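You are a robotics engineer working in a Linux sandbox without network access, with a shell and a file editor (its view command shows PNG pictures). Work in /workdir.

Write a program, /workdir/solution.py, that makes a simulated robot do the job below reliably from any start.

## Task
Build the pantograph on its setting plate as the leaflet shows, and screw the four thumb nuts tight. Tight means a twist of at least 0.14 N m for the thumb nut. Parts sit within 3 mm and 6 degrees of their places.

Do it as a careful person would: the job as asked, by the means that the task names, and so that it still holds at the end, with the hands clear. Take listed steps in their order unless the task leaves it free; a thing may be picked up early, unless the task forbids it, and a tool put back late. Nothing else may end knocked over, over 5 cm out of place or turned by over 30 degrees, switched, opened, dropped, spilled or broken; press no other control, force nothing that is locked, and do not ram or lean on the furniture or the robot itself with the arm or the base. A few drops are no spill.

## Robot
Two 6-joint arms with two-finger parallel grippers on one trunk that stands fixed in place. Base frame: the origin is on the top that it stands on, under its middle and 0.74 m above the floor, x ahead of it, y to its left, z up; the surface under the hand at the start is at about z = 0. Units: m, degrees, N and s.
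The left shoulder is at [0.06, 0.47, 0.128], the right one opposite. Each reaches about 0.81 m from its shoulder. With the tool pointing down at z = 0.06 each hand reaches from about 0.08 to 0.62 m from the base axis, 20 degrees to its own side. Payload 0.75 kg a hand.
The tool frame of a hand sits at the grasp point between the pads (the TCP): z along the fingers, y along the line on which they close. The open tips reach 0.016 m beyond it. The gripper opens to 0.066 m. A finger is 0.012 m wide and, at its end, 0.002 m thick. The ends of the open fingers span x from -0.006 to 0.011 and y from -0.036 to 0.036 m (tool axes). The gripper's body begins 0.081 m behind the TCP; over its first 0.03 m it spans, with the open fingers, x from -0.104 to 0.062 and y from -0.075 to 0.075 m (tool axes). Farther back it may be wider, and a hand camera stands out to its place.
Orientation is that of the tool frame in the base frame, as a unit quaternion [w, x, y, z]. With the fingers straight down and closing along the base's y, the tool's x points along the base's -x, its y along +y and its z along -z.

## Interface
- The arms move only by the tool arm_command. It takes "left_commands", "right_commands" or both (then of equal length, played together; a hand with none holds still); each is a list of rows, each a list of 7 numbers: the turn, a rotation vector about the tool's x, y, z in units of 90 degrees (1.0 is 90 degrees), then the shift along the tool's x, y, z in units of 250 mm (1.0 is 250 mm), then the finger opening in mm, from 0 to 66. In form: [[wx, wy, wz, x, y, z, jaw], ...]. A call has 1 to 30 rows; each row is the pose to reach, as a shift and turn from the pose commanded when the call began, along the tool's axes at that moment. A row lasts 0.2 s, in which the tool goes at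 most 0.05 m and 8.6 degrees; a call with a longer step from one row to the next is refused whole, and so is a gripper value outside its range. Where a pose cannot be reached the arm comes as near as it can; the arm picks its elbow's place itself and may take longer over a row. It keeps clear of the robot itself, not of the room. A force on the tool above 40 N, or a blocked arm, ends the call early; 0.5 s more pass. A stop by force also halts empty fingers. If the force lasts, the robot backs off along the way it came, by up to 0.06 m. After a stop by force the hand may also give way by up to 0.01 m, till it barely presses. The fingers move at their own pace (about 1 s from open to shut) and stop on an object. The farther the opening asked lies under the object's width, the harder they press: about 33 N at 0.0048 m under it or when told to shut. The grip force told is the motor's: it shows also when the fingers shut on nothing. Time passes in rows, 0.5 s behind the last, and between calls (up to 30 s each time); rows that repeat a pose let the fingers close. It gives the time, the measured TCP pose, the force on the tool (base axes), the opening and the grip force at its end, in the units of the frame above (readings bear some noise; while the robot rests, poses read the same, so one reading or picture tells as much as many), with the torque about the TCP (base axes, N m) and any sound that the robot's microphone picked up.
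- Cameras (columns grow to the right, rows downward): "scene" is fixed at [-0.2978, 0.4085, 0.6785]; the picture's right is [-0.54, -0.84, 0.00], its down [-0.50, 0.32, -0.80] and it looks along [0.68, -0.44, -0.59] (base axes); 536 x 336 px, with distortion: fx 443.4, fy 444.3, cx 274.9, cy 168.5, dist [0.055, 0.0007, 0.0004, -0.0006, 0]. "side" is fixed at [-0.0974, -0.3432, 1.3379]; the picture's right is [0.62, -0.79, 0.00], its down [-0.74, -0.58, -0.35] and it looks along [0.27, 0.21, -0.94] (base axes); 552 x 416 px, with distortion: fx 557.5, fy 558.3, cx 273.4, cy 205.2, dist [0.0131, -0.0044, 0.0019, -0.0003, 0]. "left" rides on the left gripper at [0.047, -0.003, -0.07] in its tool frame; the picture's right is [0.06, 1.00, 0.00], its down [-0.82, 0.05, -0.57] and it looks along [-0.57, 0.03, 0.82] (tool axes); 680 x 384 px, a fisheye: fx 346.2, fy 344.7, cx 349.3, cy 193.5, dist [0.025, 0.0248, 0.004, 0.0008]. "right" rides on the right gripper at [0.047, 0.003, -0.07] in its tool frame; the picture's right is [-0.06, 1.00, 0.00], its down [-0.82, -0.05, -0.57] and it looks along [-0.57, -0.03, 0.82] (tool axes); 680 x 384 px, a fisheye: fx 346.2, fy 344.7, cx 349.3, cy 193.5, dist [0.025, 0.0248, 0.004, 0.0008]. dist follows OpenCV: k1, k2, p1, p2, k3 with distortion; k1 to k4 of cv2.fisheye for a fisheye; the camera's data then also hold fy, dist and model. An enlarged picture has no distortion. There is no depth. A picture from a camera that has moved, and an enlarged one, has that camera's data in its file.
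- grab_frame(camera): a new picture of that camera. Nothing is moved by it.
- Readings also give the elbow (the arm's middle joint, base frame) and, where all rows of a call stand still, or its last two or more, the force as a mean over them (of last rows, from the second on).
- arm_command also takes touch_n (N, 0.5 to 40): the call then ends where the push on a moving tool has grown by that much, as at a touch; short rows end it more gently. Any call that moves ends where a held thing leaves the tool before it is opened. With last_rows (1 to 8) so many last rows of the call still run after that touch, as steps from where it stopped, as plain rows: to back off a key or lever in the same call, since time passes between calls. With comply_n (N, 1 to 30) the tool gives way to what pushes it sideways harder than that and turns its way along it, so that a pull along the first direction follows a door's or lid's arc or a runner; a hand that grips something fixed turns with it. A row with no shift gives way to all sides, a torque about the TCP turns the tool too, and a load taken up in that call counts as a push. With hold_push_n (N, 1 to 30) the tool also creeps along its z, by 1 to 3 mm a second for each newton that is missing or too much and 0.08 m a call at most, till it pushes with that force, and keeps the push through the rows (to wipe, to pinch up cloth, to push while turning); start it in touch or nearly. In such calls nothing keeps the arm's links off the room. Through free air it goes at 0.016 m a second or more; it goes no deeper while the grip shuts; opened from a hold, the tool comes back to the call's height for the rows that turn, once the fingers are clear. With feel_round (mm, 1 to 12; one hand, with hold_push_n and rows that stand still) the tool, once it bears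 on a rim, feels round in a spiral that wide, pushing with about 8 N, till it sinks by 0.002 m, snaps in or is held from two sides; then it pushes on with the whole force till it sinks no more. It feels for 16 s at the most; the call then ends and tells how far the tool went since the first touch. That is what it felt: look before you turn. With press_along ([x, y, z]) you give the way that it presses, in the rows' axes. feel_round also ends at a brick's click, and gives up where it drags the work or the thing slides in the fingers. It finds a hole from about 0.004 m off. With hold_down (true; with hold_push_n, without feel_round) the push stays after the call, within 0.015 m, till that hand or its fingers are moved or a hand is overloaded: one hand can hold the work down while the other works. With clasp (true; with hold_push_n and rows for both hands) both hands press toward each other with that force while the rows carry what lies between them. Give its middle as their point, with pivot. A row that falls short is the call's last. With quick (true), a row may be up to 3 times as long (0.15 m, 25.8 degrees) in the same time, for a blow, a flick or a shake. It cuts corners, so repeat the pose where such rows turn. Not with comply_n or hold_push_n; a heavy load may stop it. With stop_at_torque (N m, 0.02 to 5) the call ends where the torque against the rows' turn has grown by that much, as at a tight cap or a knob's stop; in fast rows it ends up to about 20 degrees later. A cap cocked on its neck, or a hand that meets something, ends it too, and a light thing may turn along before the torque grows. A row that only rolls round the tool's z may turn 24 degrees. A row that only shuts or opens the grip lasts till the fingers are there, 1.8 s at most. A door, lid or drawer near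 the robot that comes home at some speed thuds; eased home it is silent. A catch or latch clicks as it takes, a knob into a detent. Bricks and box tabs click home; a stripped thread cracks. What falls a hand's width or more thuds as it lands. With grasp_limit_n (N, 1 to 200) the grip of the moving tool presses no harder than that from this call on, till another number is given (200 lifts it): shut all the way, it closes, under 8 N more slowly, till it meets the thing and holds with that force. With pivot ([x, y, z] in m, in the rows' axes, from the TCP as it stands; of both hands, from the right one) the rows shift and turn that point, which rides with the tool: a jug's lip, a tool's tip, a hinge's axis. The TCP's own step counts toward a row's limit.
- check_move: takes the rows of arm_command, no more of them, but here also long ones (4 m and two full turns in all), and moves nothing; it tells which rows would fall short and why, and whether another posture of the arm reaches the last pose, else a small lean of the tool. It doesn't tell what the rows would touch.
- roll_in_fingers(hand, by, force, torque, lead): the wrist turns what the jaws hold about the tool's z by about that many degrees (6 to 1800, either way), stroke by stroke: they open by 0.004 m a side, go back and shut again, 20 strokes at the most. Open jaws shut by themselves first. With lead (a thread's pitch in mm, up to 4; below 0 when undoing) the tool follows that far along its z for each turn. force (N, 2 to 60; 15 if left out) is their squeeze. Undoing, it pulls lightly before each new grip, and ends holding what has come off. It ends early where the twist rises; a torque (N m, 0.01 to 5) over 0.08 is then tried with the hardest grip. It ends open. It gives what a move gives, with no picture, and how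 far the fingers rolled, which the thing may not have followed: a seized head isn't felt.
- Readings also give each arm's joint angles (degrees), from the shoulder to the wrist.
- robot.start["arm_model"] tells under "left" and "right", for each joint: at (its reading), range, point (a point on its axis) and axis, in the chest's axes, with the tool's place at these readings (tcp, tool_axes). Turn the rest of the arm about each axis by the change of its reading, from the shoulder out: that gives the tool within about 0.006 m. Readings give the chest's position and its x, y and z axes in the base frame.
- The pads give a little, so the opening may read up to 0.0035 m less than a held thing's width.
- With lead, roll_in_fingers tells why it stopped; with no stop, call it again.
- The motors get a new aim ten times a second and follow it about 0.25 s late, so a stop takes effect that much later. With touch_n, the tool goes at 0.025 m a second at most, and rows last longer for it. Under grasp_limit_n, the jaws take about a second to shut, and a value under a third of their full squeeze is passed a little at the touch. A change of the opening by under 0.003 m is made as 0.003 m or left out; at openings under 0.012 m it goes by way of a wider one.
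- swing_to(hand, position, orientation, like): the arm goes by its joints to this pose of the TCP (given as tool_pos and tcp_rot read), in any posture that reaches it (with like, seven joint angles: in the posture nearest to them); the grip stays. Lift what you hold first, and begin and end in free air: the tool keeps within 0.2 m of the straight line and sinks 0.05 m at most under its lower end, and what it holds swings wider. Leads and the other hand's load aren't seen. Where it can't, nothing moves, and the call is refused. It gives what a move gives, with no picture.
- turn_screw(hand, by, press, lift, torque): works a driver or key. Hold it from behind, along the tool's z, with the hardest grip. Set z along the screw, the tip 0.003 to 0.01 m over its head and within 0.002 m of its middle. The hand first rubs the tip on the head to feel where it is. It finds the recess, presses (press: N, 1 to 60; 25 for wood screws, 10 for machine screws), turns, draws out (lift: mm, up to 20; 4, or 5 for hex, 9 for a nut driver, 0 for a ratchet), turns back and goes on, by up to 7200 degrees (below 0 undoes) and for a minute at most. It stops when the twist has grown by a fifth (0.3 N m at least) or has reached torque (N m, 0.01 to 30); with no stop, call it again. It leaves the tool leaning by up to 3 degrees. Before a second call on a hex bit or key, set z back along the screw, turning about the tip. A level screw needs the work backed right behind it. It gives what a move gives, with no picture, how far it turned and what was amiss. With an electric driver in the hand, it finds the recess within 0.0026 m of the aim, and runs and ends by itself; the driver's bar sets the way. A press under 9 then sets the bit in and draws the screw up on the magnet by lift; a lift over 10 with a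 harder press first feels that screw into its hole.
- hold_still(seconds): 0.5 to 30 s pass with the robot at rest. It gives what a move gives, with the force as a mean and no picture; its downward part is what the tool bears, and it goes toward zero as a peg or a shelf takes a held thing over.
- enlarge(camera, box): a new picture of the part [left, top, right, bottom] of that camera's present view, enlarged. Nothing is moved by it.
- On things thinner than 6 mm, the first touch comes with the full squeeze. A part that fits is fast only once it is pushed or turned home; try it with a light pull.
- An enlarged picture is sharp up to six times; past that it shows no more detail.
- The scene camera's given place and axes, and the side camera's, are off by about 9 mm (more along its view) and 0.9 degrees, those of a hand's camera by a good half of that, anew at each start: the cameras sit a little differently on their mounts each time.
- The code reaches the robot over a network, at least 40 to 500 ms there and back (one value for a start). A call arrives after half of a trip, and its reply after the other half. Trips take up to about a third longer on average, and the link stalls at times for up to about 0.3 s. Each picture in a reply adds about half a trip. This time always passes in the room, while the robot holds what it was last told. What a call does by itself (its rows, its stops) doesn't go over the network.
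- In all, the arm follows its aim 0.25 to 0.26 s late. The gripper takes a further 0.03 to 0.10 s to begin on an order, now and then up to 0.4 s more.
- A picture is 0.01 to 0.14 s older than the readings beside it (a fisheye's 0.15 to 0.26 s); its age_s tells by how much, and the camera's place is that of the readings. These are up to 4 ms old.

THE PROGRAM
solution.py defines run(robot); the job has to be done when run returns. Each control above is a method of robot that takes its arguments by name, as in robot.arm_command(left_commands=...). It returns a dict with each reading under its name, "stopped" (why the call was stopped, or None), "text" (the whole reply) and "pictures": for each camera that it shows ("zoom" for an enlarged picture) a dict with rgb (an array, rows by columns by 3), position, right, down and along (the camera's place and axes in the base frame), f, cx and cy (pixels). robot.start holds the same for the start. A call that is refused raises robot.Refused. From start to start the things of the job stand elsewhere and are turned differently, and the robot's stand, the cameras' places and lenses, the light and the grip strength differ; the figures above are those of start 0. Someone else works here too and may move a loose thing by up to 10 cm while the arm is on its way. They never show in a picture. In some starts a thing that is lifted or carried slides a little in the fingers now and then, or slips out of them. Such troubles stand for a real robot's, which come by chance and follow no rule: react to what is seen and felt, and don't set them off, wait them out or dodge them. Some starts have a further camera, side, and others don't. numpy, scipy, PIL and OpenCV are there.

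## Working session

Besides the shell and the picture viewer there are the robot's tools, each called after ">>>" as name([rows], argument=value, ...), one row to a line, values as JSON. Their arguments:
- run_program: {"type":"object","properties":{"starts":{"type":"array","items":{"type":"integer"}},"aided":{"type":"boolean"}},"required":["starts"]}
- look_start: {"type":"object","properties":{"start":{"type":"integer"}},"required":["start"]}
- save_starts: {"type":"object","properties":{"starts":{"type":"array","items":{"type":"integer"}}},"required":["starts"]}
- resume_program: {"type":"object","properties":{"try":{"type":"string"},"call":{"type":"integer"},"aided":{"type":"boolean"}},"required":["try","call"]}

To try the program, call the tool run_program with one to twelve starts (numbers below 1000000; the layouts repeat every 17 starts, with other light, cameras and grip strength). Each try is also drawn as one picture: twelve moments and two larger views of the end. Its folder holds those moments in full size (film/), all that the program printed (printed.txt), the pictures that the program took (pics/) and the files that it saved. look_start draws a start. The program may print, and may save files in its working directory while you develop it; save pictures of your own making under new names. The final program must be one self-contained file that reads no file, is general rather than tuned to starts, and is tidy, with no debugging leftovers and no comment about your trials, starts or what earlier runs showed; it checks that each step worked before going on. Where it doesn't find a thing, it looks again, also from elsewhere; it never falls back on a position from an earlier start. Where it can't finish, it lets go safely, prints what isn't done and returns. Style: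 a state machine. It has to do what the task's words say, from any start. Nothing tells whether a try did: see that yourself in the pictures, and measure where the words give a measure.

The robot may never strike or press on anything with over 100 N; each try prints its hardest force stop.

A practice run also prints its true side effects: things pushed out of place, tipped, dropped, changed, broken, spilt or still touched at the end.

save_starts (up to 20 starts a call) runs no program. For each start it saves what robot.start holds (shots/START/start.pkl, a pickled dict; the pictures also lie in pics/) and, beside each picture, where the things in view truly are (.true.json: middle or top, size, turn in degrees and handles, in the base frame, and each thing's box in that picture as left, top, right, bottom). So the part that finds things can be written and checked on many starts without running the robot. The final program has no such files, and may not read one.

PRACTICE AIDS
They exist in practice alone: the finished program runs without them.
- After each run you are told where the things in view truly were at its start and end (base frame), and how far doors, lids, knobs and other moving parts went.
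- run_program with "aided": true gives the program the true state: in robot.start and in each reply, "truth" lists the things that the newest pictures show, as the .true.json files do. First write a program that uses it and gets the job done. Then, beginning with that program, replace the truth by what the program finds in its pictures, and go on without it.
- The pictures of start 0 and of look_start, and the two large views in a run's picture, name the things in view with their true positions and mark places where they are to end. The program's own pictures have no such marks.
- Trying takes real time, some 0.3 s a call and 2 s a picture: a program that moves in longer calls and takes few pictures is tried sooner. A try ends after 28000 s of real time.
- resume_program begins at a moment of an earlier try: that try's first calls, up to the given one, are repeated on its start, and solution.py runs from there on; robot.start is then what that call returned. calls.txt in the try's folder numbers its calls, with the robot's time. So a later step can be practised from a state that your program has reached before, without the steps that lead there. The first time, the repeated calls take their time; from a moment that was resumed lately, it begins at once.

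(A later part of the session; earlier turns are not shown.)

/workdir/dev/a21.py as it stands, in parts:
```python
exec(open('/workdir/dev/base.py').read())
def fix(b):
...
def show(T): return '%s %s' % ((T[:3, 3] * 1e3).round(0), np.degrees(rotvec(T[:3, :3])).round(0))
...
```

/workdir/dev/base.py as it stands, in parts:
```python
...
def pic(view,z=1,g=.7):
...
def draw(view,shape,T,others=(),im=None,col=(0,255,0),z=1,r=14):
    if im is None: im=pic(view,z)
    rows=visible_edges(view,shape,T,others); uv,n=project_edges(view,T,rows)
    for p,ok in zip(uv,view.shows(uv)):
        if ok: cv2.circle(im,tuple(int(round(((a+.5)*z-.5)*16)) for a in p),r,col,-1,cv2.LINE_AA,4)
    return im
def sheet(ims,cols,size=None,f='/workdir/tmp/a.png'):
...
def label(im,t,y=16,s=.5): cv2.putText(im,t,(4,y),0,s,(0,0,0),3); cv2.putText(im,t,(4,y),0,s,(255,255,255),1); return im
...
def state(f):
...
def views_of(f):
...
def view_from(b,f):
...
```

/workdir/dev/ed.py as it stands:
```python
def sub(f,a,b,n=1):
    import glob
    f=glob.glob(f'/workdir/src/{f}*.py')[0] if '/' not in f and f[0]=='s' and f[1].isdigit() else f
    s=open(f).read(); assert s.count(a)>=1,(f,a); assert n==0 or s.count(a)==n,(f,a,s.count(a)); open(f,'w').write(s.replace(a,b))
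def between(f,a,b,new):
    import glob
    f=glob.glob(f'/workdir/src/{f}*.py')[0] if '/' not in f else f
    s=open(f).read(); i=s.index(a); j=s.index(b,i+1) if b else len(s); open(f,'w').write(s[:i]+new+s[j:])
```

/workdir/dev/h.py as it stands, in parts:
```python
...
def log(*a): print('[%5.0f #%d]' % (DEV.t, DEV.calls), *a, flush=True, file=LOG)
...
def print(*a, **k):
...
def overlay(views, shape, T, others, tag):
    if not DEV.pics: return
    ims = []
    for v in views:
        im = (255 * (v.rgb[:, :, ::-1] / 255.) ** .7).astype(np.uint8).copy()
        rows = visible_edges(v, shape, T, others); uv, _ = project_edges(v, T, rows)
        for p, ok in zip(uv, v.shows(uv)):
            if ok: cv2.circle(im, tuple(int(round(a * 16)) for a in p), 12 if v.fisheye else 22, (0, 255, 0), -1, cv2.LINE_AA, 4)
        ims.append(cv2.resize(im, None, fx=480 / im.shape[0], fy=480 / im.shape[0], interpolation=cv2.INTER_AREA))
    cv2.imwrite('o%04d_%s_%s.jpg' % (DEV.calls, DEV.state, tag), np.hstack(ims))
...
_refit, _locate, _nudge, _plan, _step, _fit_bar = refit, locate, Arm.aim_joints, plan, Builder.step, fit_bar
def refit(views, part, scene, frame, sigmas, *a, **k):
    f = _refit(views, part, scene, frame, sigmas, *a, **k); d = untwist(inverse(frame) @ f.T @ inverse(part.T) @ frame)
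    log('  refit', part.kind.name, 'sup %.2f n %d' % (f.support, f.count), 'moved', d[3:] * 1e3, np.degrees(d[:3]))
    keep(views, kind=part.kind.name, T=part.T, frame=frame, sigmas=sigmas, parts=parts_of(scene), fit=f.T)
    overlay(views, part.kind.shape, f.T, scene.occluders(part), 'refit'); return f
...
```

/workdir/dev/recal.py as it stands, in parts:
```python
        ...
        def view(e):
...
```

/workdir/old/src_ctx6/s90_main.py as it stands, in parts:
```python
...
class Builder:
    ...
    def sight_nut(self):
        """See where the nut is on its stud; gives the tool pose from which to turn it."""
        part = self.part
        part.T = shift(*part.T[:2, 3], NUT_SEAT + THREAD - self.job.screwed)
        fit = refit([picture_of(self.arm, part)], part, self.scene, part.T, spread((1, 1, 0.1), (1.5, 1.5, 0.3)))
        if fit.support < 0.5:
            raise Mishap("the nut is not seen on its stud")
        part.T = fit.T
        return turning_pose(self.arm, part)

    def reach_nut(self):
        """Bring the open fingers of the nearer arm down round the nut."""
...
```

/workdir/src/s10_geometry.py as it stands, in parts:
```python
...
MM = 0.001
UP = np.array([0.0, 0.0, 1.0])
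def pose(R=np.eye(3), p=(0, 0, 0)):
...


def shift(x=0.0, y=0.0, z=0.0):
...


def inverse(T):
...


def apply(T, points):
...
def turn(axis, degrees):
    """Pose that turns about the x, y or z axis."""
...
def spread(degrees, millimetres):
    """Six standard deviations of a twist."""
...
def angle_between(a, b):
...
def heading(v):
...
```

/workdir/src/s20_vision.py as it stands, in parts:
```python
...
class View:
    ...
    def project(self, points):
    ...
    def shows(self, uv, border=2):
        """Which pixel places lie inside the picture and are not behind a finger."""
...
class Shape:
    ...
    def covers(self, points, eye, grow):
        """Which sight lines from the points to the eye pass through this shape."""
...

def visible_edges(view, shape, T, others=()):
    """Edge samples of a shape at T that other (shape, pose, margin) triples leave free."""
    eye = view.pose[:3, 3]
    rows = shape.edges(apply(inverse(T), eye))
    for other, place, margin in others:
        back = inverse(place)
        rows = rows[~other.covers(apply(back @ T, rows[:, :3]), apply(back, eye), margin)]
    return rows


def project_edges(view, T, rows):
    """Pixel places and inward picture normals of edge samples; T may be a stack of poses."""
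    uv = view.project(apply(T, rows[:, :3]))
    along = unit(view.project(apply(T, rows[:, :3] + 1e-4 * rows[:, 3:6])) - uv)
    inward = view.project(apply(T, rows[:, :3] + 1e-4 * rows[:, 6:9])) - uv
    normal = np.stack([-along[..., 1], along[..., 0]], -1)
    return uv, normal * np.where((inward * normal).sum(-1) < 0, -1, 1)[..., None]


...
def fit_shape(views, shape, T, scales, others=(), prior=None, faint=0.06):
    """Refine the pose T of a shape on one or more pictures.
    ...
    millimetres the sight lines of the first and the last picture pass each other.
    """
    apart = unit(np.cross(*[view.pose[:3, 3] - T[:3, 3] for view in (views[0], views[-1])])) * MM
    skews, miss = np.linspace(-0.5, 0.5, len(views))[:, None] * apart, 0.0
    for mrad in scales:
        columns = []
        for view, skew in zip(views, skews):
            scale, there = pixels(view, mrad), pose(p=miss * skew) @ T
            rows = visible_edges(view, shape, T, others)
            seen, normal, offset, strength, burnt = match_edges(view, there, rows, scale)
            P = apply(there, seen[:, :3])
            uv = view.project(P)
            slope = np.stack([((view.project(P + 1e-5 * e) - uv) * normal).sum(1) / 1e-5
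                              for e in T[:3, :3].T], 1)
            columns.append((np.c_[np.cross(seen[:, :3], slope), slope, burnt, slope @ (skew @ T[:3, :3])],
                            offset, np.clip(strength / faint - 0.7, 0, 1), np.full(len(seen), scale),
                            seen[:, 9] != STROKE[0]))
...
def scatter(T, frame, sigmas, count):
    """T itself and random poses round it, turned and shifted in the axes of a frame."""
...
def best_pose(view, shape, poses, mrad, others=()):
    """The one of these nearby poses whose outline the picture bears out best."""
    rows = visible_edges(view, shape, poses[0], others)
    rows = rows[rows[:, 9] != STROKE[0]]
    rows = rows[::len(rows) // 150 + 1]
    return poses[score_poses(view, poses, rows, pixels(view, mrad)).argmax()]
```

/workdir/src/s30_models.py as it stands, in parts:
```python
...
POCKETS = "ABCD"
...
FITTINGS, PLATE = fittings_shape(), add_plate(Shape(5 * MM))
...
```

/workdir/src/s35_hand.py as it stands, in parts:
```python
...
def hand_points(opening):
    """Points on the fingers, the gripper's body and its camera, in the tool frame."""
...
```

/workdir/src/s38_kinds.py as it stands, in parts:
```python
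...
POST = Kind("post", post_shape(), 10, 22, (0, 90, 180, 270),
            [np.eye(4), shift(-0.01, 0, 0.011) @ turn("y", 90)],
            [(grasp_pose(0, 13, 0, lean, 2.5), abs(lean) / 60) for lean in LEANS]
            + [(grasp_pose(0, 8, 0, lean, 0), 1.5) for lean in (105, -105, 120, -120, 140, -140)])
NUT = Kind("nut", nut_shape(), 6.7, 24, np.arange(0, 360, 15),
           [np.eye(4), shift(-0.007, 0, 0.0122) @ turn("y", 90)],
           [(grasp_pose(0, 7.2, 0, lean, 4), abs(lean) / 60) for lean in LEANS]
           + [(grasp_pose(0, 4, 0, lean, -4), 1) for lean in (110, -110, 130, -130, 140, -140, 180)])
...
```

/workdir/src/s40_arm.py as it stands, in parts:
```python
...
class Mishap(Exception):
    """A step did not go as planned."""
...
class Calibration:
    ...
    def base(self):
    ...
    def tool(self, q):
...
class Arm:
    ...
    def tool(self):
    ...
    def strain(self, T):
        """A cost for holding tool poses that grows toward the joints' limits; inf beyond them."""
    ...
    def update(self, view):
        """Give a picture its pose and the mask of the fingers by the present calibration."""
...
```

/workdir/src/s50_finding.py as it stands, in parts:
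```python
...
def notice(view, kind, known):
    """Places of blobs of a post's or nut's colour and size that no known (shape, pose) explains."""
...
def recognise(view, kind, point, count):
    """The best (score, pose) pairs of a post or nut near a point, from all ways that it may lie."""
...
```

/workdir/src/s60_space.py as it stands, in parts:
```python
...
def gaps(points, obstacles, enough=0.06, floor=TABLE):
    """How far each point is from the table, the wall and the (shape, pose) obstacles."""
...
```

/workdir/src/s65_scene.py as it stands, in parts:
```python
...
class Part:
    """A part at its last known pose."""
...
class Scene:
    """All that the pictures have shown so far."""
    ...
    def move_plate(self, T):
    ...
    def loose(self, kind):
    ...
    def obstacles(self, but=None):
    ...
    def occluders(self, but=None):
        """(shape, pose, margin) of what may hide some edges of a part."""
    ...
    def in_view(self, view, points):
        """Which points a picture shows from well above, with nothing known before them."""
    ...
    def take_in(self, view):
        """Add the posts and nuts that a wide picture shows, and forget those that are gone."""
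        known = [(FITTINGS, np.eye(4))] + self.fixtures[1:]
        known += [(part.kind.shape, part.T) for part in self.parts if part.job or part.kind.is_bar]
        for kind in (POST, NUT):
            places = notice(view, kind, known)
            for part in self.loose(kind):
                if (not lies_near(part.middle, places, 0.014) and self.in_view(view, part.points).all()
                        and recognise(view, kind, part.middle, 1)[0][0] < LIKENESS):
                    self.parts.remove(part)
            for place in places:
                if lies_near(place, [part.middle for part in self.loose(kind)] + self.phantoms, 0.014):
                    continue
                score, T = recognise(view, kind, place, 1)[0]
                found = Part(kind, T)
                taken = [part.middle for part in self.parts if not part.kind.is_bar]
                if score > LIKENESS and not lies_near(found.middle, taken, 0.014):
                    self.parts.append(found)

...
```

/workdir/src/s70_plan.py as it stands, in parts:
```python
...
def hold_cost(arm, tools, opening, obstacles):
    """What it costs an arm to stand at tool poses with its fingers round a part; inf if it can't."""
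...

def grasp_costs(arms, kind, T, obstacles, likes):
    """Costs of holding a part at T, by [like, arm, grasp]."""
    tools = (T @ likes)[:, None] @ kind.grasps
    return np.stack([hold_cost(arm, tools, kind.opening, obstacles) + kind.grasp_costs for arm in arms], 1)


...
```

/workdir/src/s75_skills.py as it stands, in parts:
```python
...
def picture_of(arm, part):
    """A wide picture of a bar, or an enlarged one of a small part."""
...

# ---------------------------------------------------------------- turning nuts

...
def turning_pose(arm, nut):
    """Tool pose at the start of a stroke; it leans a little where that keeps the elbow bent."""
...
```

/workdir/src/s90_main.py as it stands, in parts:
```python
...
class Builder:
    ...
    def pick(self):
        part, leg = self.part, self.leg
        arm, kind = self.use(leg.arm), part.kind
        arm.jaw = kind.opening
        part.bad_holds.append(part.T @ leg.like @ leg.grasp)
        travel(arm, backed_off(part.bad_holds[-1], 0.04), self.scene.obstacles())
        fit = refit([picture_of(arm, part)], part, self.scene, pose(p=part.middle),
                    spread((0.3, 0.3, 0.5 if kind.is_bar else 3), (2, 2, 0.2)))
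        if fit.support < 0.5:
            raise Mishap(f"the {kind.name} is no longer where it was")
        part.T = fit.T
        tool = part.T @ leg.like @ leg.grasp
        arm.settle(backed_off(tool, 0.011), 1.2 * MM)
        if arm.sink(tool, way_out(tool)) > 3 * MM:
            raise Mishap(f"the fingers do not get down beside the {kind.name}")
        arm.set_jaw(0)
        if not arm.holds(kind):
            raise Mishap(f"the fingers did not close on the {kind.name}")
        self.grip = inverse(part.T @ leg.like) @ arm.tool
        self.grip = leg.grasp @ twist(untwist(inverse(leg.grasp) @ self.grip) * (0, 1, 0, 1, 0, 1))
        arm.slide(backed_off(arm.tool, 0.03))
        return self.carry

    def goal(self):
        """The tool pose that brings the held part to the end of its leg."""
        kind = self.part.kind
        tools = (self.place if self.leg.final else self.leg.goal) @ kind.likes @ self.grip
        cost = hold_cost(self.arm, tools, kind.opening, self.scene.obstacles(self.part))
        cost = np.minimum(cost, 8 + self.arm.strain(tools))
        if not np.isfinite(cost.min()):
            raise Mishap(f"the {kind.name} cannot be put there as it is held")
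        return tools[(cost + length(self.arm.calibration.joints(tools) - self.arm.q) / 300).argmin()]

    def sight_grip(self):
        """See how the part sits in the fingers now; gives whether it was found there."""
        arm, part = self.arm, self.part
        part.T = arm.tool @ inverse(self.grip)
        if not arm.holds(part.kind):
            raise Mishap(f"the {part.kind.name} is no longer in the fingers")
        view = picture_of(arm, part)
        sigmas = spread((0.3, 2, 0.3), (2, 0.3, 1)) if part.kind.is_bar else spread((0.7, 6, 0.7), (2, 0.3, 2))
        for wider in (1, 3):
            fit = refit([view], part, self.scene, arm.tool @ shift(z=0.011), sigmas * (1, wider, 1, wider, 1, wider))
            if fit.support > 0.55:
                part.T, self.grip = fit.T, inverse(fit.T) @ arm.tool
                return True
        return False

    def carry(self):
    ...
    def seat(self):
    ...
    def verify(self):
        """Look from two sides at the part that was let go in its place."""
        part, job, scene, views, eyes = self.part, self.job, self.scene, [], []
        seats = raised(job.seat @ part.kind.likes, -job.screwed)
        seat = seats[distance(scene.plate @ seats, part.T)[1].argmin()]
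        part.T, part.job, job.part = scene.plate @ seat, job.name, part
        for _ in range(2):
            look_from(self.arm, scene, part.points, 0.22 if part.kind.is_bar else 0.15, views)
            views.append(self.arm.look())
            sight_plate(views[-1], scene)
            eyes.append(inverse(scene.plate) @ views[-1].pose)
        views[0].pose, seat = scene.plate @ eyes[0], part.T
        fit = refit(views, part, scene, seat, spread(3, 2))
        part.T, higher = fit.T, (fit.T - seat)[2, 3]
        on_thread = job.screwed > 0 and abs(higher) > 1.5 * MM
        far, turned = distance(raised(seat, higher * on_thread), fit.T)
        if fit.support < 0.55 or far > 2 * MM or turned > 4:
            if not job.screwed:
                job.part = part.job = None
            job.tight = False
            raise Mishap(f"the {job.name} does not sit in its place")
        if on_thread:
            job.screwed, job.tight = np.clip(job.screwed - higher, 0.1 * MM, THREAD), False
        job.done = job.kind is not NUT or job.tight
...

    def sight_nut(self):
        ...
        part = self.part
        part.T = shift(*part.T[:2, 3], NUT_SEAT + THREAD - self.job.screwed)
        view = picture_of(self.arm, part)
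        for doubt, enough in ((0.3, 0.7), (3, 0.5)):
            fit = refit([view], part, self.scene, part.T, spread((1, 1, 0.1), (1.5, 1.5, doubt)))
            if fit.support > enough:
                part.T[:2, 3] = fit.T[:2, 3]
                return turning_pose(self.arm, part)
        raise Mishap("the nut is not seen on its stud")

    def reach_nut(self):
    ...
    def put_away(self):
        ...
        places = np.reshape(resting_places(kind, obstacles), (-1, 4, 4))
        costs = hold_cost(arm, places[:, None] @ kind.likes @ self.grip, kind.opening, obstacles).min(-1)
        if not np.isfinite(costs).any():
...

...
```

View /workdir/tmp/a.png

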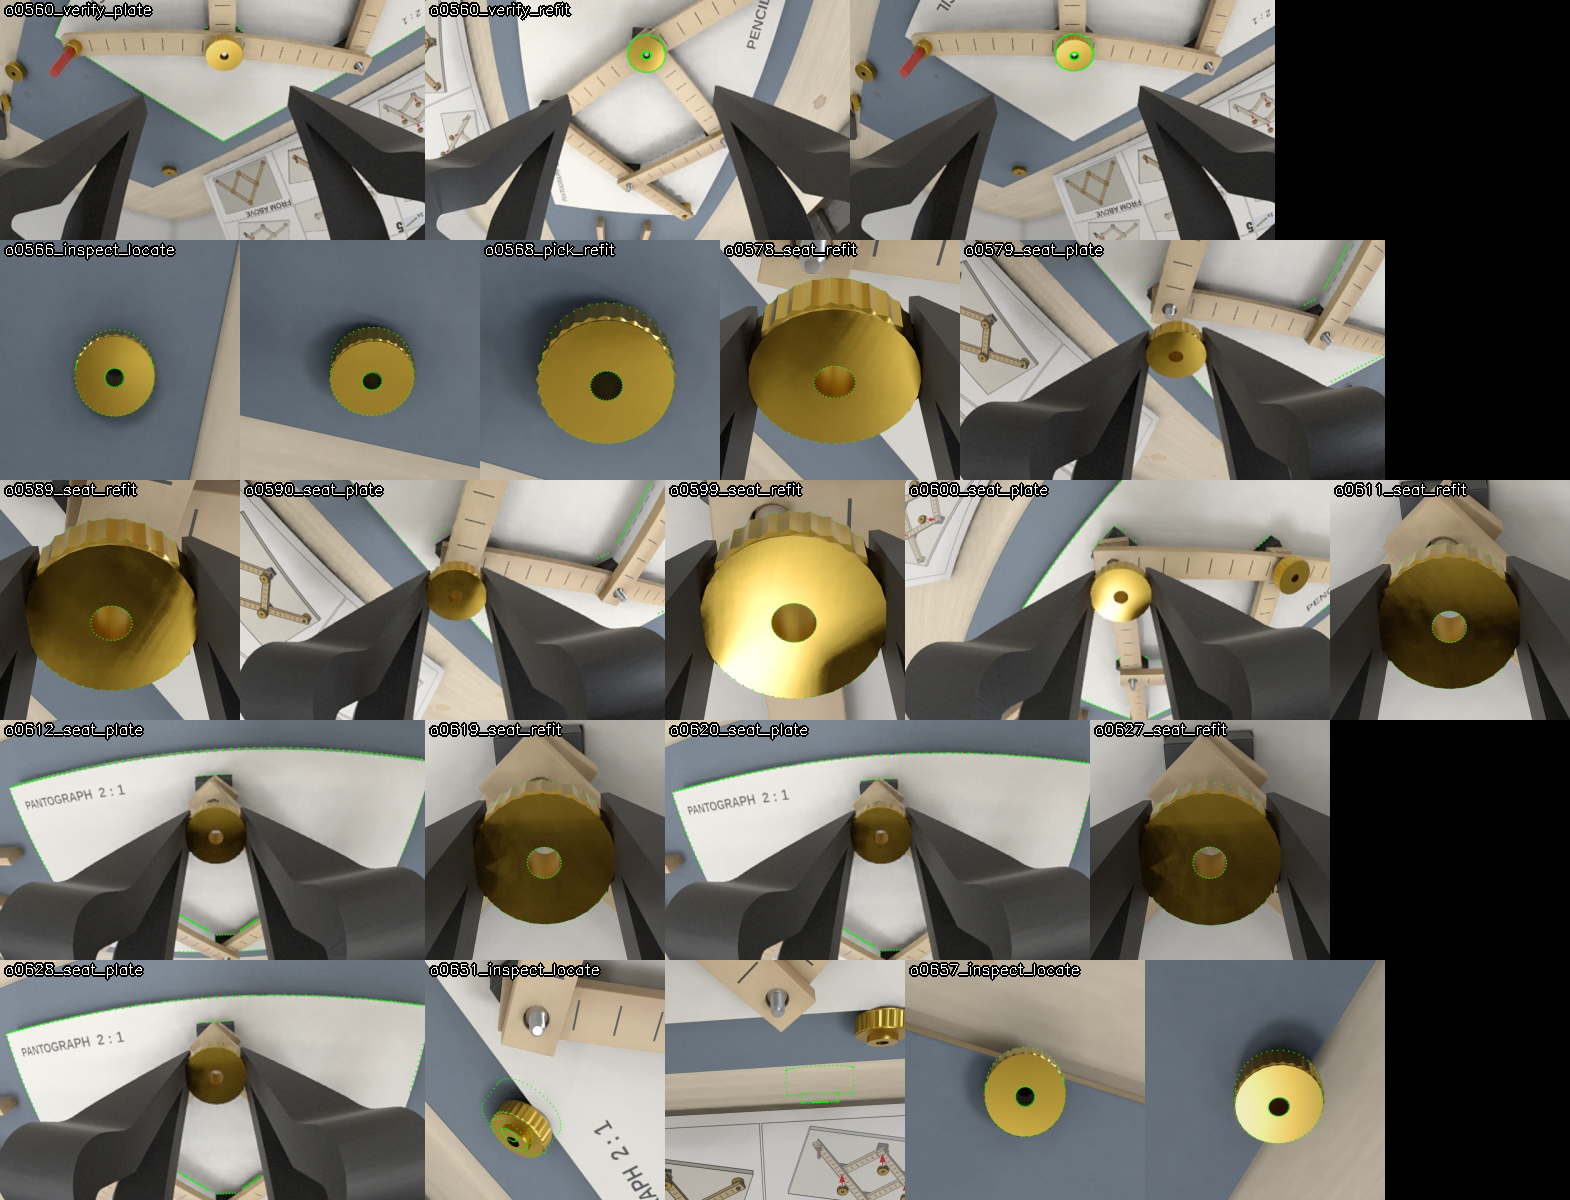

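```bash
cd /workdir && sed -i 's|\${1}\*/|${1}${3-*}/|' lg && ./lg 044_start1 170 "" | awk '/#566\]/{f=1} /#65[2-9]\]/{f=0} f' | grep -v -E "(post|bar) \[" | cut -c8- | head -52; ./lg 044_start1 170 "" | awk '/#94[0-9]\]/{f=1} /#96[2-9]\]/{f=0} f' | grep -v -E "(post|bar) \[" | cut -c8- | head -14
```

```text
566] locate nut sup 0.89 n 186 at [ 118.75 -302.64 -4.74] tilt 0.4 gap 0.5
566] plan nut B right part [ 118.75 -302.64 -12. ] [ 0. -0. -155.49] lean 5 FINAL
566] pick nut B right w 65.1
568] refit nut sup 0.87 n 93 moved [0.07 0.49 0.08] [ 0.01 -0.03 0. ]
570] settle 1.1,-0.0,2.3 j2 96 rot [ 0.21 -0.38 -0.14] F [1.2, -0.4, 3.4]
574] sink 0.9,-0.3,9.5 0.6,-0.4,5.5 1.3,-0.2,2.6 1.6,-0.2,-0.1 j2 97 rot [ 0.15 -0.4 -0.1 ] F [0.6, -0.5, 4.4]
576] carry nut B right w 22.9
577] seat nut B right w 22.9
578] refit nut sup 1.00 n 66 moved [ 0.12 0.38 -0.5 ] [-0.13 -0.23 0.05]
579] plate at seat [-0.4 -4.42 -0.26] [-0.01 0. -0.11]
#583] settle 0.8,-0.6,1.7 -0.2,0.4,1.5 j2 40 rot [-0.17 0.01 -0.01] F [1.4, 1.2, 4.2]
#587] sink -0.6,0.5,4.6 0.0,1.5,4.1 0.6,1.9,3.0 1.0,2.4,3.0 j2 41 rot [ 0.45 -0.55 -0.08] F [4.4, 5.4, 15.9]
#589] refit nut sup 0.97 n 63 moved [ 0.25 -0.02 -1.41] [-0.19 -5.47 0.01]
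#590] plate at seat [-0.09 -5.06 -0.25] [-0.01 0. -0.06]
#594] settle 0.6,-0.5,2.2 -0.4,0.1,1.2 j2 31 rot [ 0.12 -0.07 -0.13] F [1.4, 1.7, 3.3]
#597] sink 0.1,0.5,4.6 0.5,0.9,4.3 0.6,0.9,3.5 j2 32 rot [ 0.47 -0.45 -0.03] F [6.2, 7.1, 13.8]
#599] refit nut sup 0.91 n 63 moved [ 0.05 0.06 -0.83] [ 0.06 -3.64 0.01]
#600] plate at seat [ 0.1 -1.78 0.51] [ 0.14 0.06 -0.08]
#606] settle 0.5,0.6,2.1 1.1,-1.0,0.7 -0.1,0.3,0.2 j2 35 rot [ 0.13 -0.12 0.21] F [1.2, 1.2, 2.4]
#609] sink -0.1,0.2,3.6 0.5,1.0,3.1 1.2,1.2,2.6 j2 36 rot [ 0.6 -0.57 0.28] F [8.0, 7.9, 13.4]
#611] refit nut sup 0.85 n 63 moved [-0.01 0.02 -1.3 ] [ 0.1 -5.67 0.02]
#612] plate at seat [0.04 0.5 0.51] [-0.08 -0.08 0.1 ]
#614] settle 0.1,0.5,1.9 j2 42 rot [ 0.29 -0.05 0.16] F [-0.2, 1.7, 3.3]
#617] sink -0.6,0.2,4.4 0.2,0.9,4.4 0.7,1.7,4.1 j2 42 rot [ 0.62 -0.16 0.26] F [2.5, 4.6, 10.6]
#619] refit nut sup 0.81 n 63 moved [-0.23 -0.01 0.23] [ 0.07 -0.56 0.01]
#620] plate at seat [0.09 0.54 0.27] [-0.02 -0.11 0.05]
#622] settle 0.1,0.3,1.9 j2 41 rot [ 0.32 -0.01 0.1 ] F [1.6, 0.7, 3.4]
#625] sink -0.5,-0.4,4.5 0.1,0.6,4.2 1.0,1.1,3.9 j2 42 rot [ 0.43 -0.48 0.28] F [3.1, 6.1, 11.7]
#627] refit nut sup 0.79 n 63 moved [-1.08 -0.08 0.75] [-0.15 -3.43 -0.04]
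#628] plate at seat [0.27 0.51 0.03] [-0.02 -0.03 0.11]
#630] settle 0.0,0.2,1.9 j2 40 rot [ 0.27 0.11 -0.23] F [1.3, 1.4, 3.5]
#634] sink 0.1,-0.3,4.9 0.6,0.5,3.3 1.1,1.0,3.1 1.9,1.1,2.3 j2 41 rot [ 0.55 -0.4 -0.15] F [4.3, 5.6, 11.9]
#635] PRINT seat: the nut B does not go into its place
#635] recover nut B right w 21.7
#635] put_away nut B right w 21.7
#636] lower nut B right w 21.7
#643] sink 0.3,0.6,97.9 0.6,1.2,96.0 0.3,0.6,89.9 0.4,0.9,87.9 0.7,0.7,85.4 0.7,1.2,81.8 0.7,1.5,79.9 j2 35 rot [ 0.3 -0.04 0.21] F [9.5, 13.8, 1.9]
#645] choose nut B right w 35.7
#645] inspect nut B right w 35.7
#651] locate nut sup 0.50 n 264 at [98.43 14.2 51.07] tilt 139.7 gap 39.8
#651] search nut B right w 65.7
#651] nut [-143.19 -258.81 -5.65] tilt 20 
#651] nut [-158.02 -351.67 -14.33] tilt 50 
#651] nut [ 0.23 -74.51 31.2 ] tilt 1 nut C
#651] nut [122.09 49.31 -6.09] tilt 140 
#651] choose nut B right w 65.7
#651] inspect nut B right w 65.7
#943] locate nut sup 0.84 n 90 at [120.51 47.15 -0.56] tilt 147.0 gap 1.0
#943] plan nut A right part [124.16 47.13 5.06] [ 75.29 -129.71 -22.5 ] lean 35 to [-116.06 -216.5 0.2 ] [ 23.51 87.75 -23.51]
#943] pick nut A right w 65.7
#946] refit nut sup 0.74 n 75 moved [ 1.18 -0.25 0.02] [ 0.01 -0. -0.41]
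#948] settle 0.2,-0.3,2.3 j2 38 rot [ 0.2 -0.34 0.34] F [1.5, 0.1, 3.3]
#952] sink 4.6,-3.9,5.0 3.8,-2.6,5.3 3.2,-1.9,2.3 2.0,-1.4,-1.3 j2 40 rot [-0.11 -0.78 -0.03] F [1.6, 1.2, 2.8]
#954] carry nut A right w 23.2
#955] PRINT carry: the right arm stopped: stopped in row 5 (right hand): the held thing left the tool; the commanded pose is now the measured one
#955] recover nut A right w 0.0
#956] search nut A right w 36.0
#1041] PRINT search: no nut to be seen
#1041] nut [83.59 -1.12 31.6 ] tilt 1 nut B
#1041] nut [-83. -0.46 30.8 ] tilt 1 nut D
#1041] nut [ 0.06 -75.56 31.22] tilt 1 nut C
```

```bash
cd /workdir && cat > dev/a29.py <<'E'
__name__='x'
exec(open('/workdir/dev/a21.py').read())
b=fix(state('runs/044_start1/state_0956_search.pkl')); sc=b.scene
fs=sorted([f for f in glob.glob('runs/044_start1/pics/*.png') if 'zoom' not in f],key=lambda f:int(f.split('/')[-1].split('_')[0]))
P=np.array([.118,.045,-.003]); ims=[]
print(len(fs))
for f in fs[-40:]:
    v=view_from(b,f)
    if v.shows(v.project(P[None]),15)[0]:
        known=[(FITTINGS,np.eye(4))]+sc.fixtures[1:]+[(p.kind.shape,p.T) for p in sc.parts if p.job]
        pl=notice(v,NUT,known); s,T=recognise(v,NUT,P,1)[0]
        print(f[-14:],sc.in_view(v,P[None]),'ang %.0f'%angle_between(v.pose[:3,3]-P,UP),[(p*1e3).round() for p in pl],'%.1f'%s)
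        uv=v.project(P[None])[0]; ims.append(label(cv2.resize(cv2.getRectSubPix(pic(v),(120,120),tuple(uv)),(300,300),interpolation=cv2.INTER_CUBIC),f[-14:]))
sheet(ims[:10],5,f='tmp/b.png')
E
python3 dev/a29.py; H=300 ./mont runs/044_start11/o0430* runs/044_start3/o0179* runs/044_start3/o057[0-4]* runs/044_start30/o0766* runs/044_start30/o092[1-9]*
```

```text
236
1356_right.png [ True] ang 40 [array([122.,  47.,  -5.])] 4.5
1360_right.png [False] ang 54 [] 3.9
/1363_left.png [False] ang 55 [array([-108.,  163.,   -5.])] 3.7
/1365_left.png [False] ang 51 [array([123.,  40.,  -5.])] 2.7
/1371_left.png [False] ang 57 [] 3.4
1375_right.png [False] ang 59 [] 2.9
1385_right.png [False] ang 63 [] 2.9
```

View /workdir/tmp/b.png

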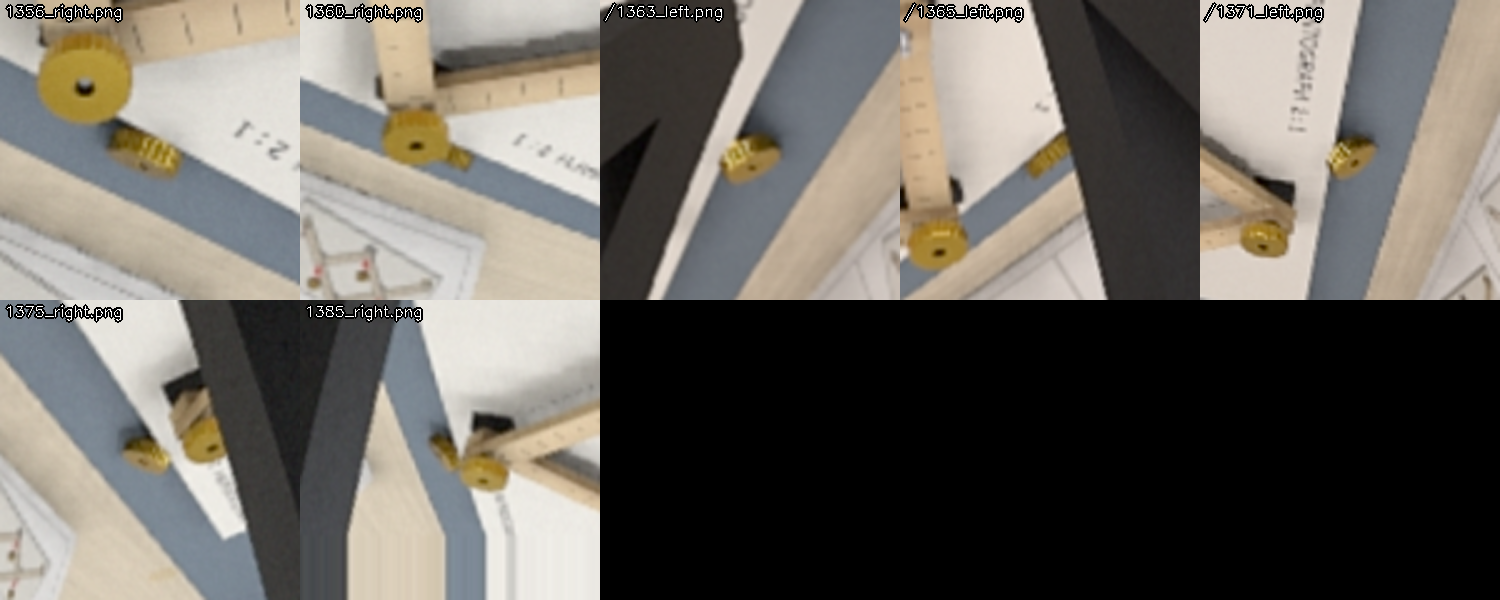

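View /workdir/tmp/a.png

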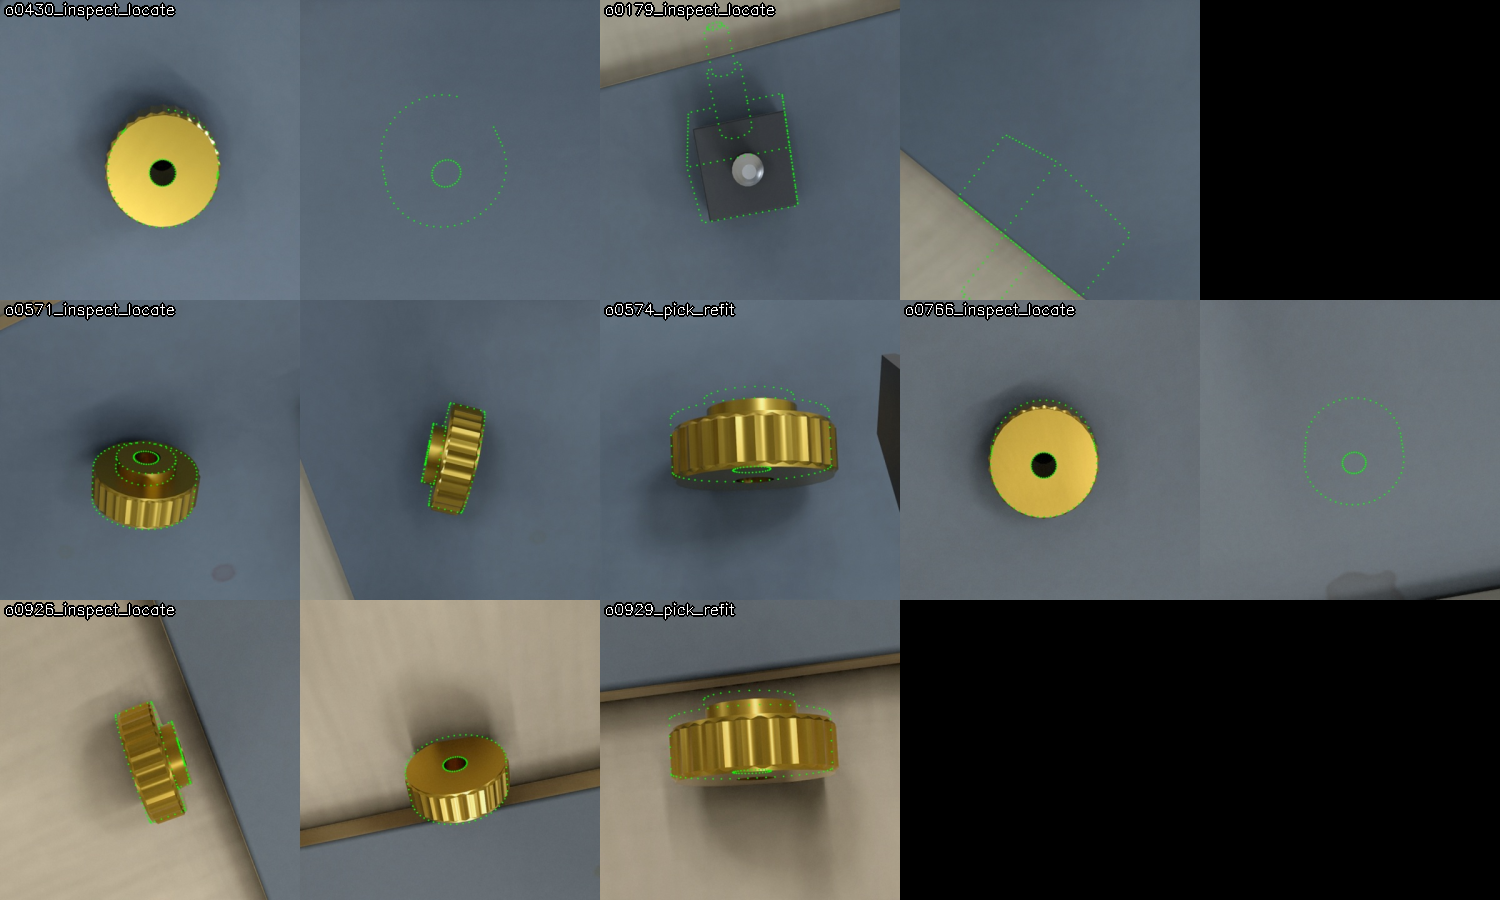

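```bash
cd /workdir && cat > dev/a29.py <<'E'
__name__='x'
exec(open('/workdir/dev/a21.py').read())
b=fix(state('runs/044_start1/state_1281_search.pkl')); sc=b.scene
print(sc.phantoms,b.part.middle,[(p.kind.name,p.job) for p in sc.parts][-5:])
v=view_from(b,'runs/044_start1/pics/1356_right.png')
known=[(FITTINGS,np.eye(4))]+sc.fixtures[1:]+[(p.kind.shape,p.T) for p in sc.parts if p.job]
for k in (POST,NUT):
  for pl in notice(v,k,known): s,T=recognise(v,k,pl,1)[0]; print(k.name,pl*1e3,s,show(T))
for f in ('044_start3/v0574_pick.pkl','044_start30/v0929_pick.pkl'):
    d=views_of('runs/'+f); v=d['views'][0]; p=Part(NUT,d['T']); s=Scene()
    print(show(d['T']),(d['fit']-d['T'])[:3,3]*1e3)
    prior=(p.T,inverse(p.T)@d['frame'],d['sigmas'])
    for sc_ in ((3,3),(4,3,3),(6,4,3,3),(8,6,4,3,3),(10,8,6,4,3,3)):
        fit=fit_shape([v],NUT.shape,p.T,sc_,s.occluders(p),prior); print(sc_,'%.2f'%fit.support,fit.count,(fit.T-p.T)[:3,3]*1e3)
    print((best_pose(v,NUT.shape,scatter(p.T,d['frame'],d['sigmas'],1500),8)-p.T)[:3,3]*1e3)
E
python3 dev/a29.py
```

```text
[] [0.13 0.03 0.09] [('post', None), ('post', None), ('post', None), ('post', None), ('post', None)]
nut [122.13  46.89  -5.3 ] 4.5224055730108805 [116.  45.  -9.] [ -85.    9. -134.]
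[-115. -216.    0.] [110. -11. 103.] [-1.68  0.99 -0.01]
(3, 3) 0.84 109 [ 0.02  0.42 -0.02]
(4, 3, 3) 0.87 109 [ 0.03  0.45 -0.03]
(6, 4, 3, 3) 0.87 109 [ 0.03  0.47 -0.03]
(8, 6, 4, 3, 3) 0.37 107 [-1.69  0.99 -0.01]
(10, 8, 6, 4, 3, 3) 0.36 107 [-1.68  1.   -0.01]
[-1.41  0.72 -0.3 ]
[  41. -416.   -9.] [ 58. -82.  77.] [-0.02  1.15  0.01]
(3, 3) 0.46 109 [-0.04  0.   -0.01]
(4, 3, 3) 0.44 109 [-0.02  0.04 -0.01]
(6, 4, 3, 3) 0.44 109 [-0.01  1.16  0.01]
(8, 6, 4, 3, 3) 0.44 109 [-0.01  1.16  0.01]
(10, 8, 6, 4, 3, 3) 0.44 109 [-0.01  1.16  0.01]
[0.52 0.75 0.05]
```

```bash
cd /workdir && cat >> dev/a29.py <<'E'
    for m in (6,4,3,2):
        T=best_pose(v,NUT.shape,scatter(p.T,d['frame'],d['sigmas'],1500),m); fit=fit_shape([v],NUT.shape,T,(4,3,3),s.occluders(p),prior); print(m,(T-p.T)[:3,3]*1e3,'%.2f'%fit.support,(fit.T-p.T)[:3,3]*1e3)
print([(p.middle*1e3).round() for p in sc.loose(POST)])
E
python3 dev/a29.py | grep -v "^("
```

```text
[] [0.13 0.03 0.09] [('post', None), ('post', None), ('post', None), ('post', None), ('post', None)]
nut [122.13  46.89  -5.3 ] 4.5224055730108805 [116.  45.  -9.] [ -85.    9. -134.]
[-115. -216.    0.] [110. -11. 103.] [-1.68  0.99 -0.01]
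[-1.41  0.72 -0.3 ]
6 [-1.03  0.68 -0.13] 0.33 [-1.23  1.4   0.  ]
4 [-0.76  0.8   0.09] 0.31 [-1.23  1.42  0.  ]
3 [0.01 0.66 0.12] 0.87 [ 0.03  0.45 -0.03]
2 [0.01 0.66 0.12] 0.87 [ 0.03  0.45 -0.03]
[  41. -416.   -9.] [ 58. -82.  77.] [-0.02  1.15  0.01]
[0.52 0.75 0.05]
6 [ 0.35  0.74 -0.07] 0.44 [-0.01  1.16  0.01]
4 [ 0.49  0.33 -0.  ] 0.45 [-0.03  1.14  0.01]
3 [ 0.49  0.33 -0.  ] 0.45 [-0.03  1.14  0.01]
2 [ 0.08  0.09 -0.11] 0.43 [ 0.17  0.56 -0.02]
[array([121.,  34.,   4.]), array([55.,  4., 15.]), array([ 14., -64.,  16.]), array([-84., -23.,  13.]), array([-28., -76.,  13.]), array([-84., 135.,  15.])]
```

```bash
cd /workdir && cat > /tmp/e.py <<'E'
exec(open('/workdir/dev/ed.py').read())
between('s20',"def visible_edges(","def project_edges",'''def visible_edges(eye, shape, T, others=()):
    """Edge samples of a shape at T that other (shape, pose, margin) triples leave free."""
    rows = shape.edges(apply(inverse(T), eye))
    for other, place, margin in others:
        back = inverse(place)
        rows = rows[~other.covers(apply(back @ T, rows[:, :3]), apply(back, eye), margin)]
    return rows


class Assembly:
    """Several (shape, pose, margin) triples that show their edges as one thing."""

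    def __init__(self, members):
        self.members = members

    def edges(self, eye):
        parts = []
        for shape, T, _ in self.members:
            rows = visible_edges(eye, shape, T, [other for other in self.members if other[1] is not T])
            R = T[:3, :3].T
            parts.append(np.c_[apply(T, rows[:, :3]), rows[:, 3:6] @ R, rows[:, 6:9] @ R, rows[:, 9:]])
        return np.vstack(parts)


''')
sub('s20',"visible_edges(view, shape, T, others)","visible_edges(view.pose[:3, 3], shape, T, others)")
sub('s20',"visible_edges(view, shape, poses[0], others)","visible_edges(view.pose[:3, 3], shape, poses[0], others)")
sub('/workdir/dev/h.py',"visible_edges(v, ","visible_edges(v.pose[:3, 3], ")
sub('/workdir/dev/base.py',"visible_edges(view,","visible_edges(view.pose[:3,3],")
between('s75',"def refit(","# ---------------------------------------------------------------- turning",'''def refit(views, part, scene, frame, *spreads):
    """Fit a part that can only have moved a little, in the axes of a frame, from its known pose.

    A further spread is tried only where the one before gives a poor fit.
    """
    shape, others, best = part.kind.shape, scene.occluders(part), []
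    for sigmas in spreads:
        prior, poses = (part.T, inverse(part.T) @ frame, sigmas), scatter(part.T, frame, sigmas, 1500)
        fits = [fit_shape(views, shape, part.T, (10, 8, 6, 4, 3, 3), others, prior)]
        for scales in ((8, 6, 4, 3, 3), (3, 4, 3, 3)):
            T = best_pose(views[0], shape, poses, scales[0], others)
            fits.append(fit_shape(views, shape, T, scales, others, prior))
        best = [max(best + fits, key=lambda fit: fit.merit)]
        if best[0].support > 0.62:
            break
    return best[0]


def sight_plate(view, scene, unsure=None):
    """Follow the plate, with what is built on it: it may have slid, and the arm may be a little off."""
    T, built = scene.plate, [part for part in scene.parts if part.job and part is not unsure]
    work = Assembly([(PLATE, np.eye(4), -0.5 * MM)]
                    + [(part.kind.shape, inverse(T) @ part.T, -0.1 * MM) for part in built])
    others = [(part.kind.shape, part.T, 0.3 * MM) for part in scene.parts if part not in built]
    if scene.plate_lost:
        for size, mrad in ((40, 30), (12, 16), (4, 8)):
            T = best_pose(view, work, scatter(T, T, spread((0, 0, size / 4), (size, size, 0)), 4000), mrad)
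    T = shift(*T[:2, 3]) @ turn("z", heading(T[:3, 0]))
    fit = fit_shape([view], work, T, (16, 12, 8, 6, 4, 3, 3), others,
                    (T, np.eye(4), spread((0.15, 0.15, 0.6), (2.5, 2.5, 0.6))))
    if fit.support < 0.45:
        scene.plate_lost = True
        raise Mishap("the plate is not where it was")
    scene.move_plate(fit.T)


''')
sub('s90',"""                    spread((0.3, 0.3, 0.5 if kind.is_bar else 3), (2, 2, 0.2)))""","""                    spread((0.3, 0.3, 0.5 if kind.is_bar else 3), (2, 2, 0.2)), spread(4, (2, 2, 0.7)))""")
sub('s90',"""        view = picture_of(arm, part)
        sigmas =""","""        sigmas =""")
sub('s90',"""        for wider in (1, 3):
            fit = refit([view], part, self.scene, arm.tool @ shift(z=0.011), sigmas * (1, wider, 1, wider, 1, wider))
            if fit.support > 0.55:
                part.T, self.grip = fit.T, inverse(fit.T) @ arm.tool
                return True
        return False
""","""        fit = refit([picture_of(arm, part)], part, self.scene, arm.tool @ shift(z=0.011),
                    sigmas, sigmas * (1, 3, 1, 3, 1, 3))
        if fit.support > 0.55:
            part.T, self.grip = fit.T, inverse(fit.T) @ arm.tool
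        return fit.support > 0.55
""")
sub('s90',"""        view = picture_of(self.arm, part)
        for doubt, enough in ((0.3, 0.7), (3, 0.5)):
            fit = refit([view], part, self.scene, part.T, spread((1, 1, 0.1), (1.5, 1.5, doubt)))
            if fit.support > enough:
                part.T[:2, 3] = fit.T[:2, 3]
                return turning_pose(self.arm, part)
        raise Mishap("the nut is not seen on its stud")
""","""        fit = refit([picture_of(self.arm, part)], part, self.scene, part.T,
                    spread((1, 1, 0.1), (1.5, 1.5, 0.3)), spread((1, 1, 0.1), 3))
        if fit.support < 0.5:
            raise Mishap("the nut is not seen on its stud")
        part.T[:2, 3] = fit.T[:2, 3]
        return turning_pose(self.arm, part)
""")
sub('s90',"sight_plate(views[-1], scene)","sight_plate(views[-1], scene, part)")
sub('s70','''def grasp_costs(''','''def placing_cost(arm, tools, kind, obstacles, slack):
    """The cost of tool poses for putting a part down; one that is too tight by less than slack is dear."""
    nearly = gaps(apply(tools, hand_points(kind.width)), obstacles, 0.01).min(-1) > -slack
    return np.minimum(hold_cost(arm, tools, kind.opening, obstacles), np.where(nearly, 8 + arm.strain(tools), np.inf))


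def grasp_costs(''')
sub('s90',"""        cost = hold_cost(self.arm, tools, kind.opening, self.scene.obstacles(self.part))
        cost = np.minimum(cost, 8 + self.arm.strain(tools))
""","""        cost = placing_cost(self.arm, tools, kind, self.scene.obstacles(self.part), (1 if self.leg.final else 9) * MM)
""")
sub('s90',"costs = hold_cost(arm, places[:, None] @ kind.likes @ self.grip, kind.opening, obstacles).min(-1)","costs = placing_cost(arm, places[:, None] @ kind.likes @ self.grip, kind, obstacles, 7 * MM).min(-1)")
sub('s65',"""        for kind in (POST, NUT):
            places = notice(view, kind, known)
""","""        posts_set = sum(part.kind is POST and bool(part.job) for part in self.parts) == len(POCKETS)
        for kind in (NUT,) if posts_set else (NUT, POST):
            places = notice(view, kind, known)
""")
sub('s65',"taken = [part.middle for part in self.parts if not part.kind.is_bar]","taken = [part.middle for part in self.parts if part.kind in (kind, NUT)]")
E
python3 /tmp/e.py; cat >> dev/base.py <<'E'
def pic_files(run):
    fs=sorted(glob.glob(f'/workdir/runs/{run}/pics/*.png'),key=lambda f:int(f.split('/')[-1].split('_')[0]))
    cs=[int(l.split()[0]) for l in open(f'/workdir/runs/{run}/calls.txt') if 'grab_frame' in l or 'enlarge' in l]
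    return dict(zip(cs[::-1],fs[::-1]))
E
cat > dev/a30.py <<'E'
__name__='x'
exec(open('/workdir/dev/a21.py').read())
import re
_fs=fit_shape
def fit_shape(*a,**k):
    global F; F=_fs(*a,**k); return F
for run in sys.argv[1:]:
    pf=pic_files(run); L=open(f'runs/{run}/log.txt').read().split('\n'); sts={int(f.split('_')[-2]):f for f in glob.glob(f'runs/{run}/state_*_seat.pkl')}
    st=None; out=[]
    for l in L:
        m=re.match(r'\[ *\d+ #(\d+)\] (\w+) ',l)
        if m: st=m[2]; c0=int(m[1])
        m=re.match(r'\[ *\d+ #(\d+)\] +plate at seat \[(.*?)\]',l)
        if m and st=='seat':
            b=fix(state(sts[c0])); v=view_from(b,pf[int(m[1])]); v.opening=b.arm.width; b.arm.update(v)
            b.part.T=b.arm.calibration.tool(v.q)@inverse(b.grip); t=time.time()
            sight_plate(v,b.scene); p=b.job.seat[:3,3]
            print(m[1],b.job.name,np.array(m[2].split(),float).round(1),((apply(b.scene.plate,p)-p)*1e3).round(1),'%.2f'%F.support,F.count)
E
python3 dev/a30.py 044_start1 044_start11
```

```text
82 post B [-0.5 -0.1  0.6] [-0.6  0.1  0.7] 0.92 63
121 post A [-0.1 -0.   0.2] [ 0.1 -0.1  0.3] 0.97 75
160 post C [ 0.1 -0.3  0.1] [ 0.1 -0.2 -0.1] 0.86 188
245 post D [-0.1  0.8  0.4] [0.1 0.4 0.6] 0.91 268
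278 long bar [-0.1  0.4  0.2] [0.7 0.3 0.1] 0.87 239
314 short bar D-C [0.4 0.5 0. ] [0.2 1.  0.3] 0.80 207
352 short bar A-D [0.3 0.5 0.1] [-0.1 -0.1 -0.2] 0.84 183
426 pencil bar [-0.1 -0.1  0. ] [0.1 0.  0.4] 0.83 248
466 nut C [0.1 0.1 0.1] [0.  0.1 0.3] 0.75 437
579 nut B [-0.4 -4.4 -0.3] [-0.3  0.1  0.4] 0.73 346
590 nut B [-0.1 -5.1 -0.2] [-0.1  0.2  0.1] 0.59 263
600 nut B [ 0.1 -1.8  0.5] [ 0.1 -0.1  0.5] 0.75 545
612 nut B [0.  0.5 0.5] [0.1 0.1 0.6] 0.81 337
620 nut B [0.1 0.5 0.3] [0.1 0.2 0.3] 0.75 274
628 nut B [0.3 0.5 0. ] [0.2 0.2 0.4] 0.74 261
674 nut B [-0.1  1.   0. ] [-0.3  0.3  0.7] 0.66 282
835 nut D [ 0.3 -2.5 -1.2] [ 0.4 -0.  -0.2] 0.79 606Traceback (most recent call last):
  File "/workdir/dev/a30.py", line 17, in <module>
    sight_plate(v,b.scene); p=b.job.seat[:3,3]
    ~~~~~~~~~~~^^^^^^^^^^^
  File "/workdir/src/s75_skills.py", line 75, in sight_plate
    raise Mishap("the plate is not where it was")
x.Mishap: the plate is not where it was
```

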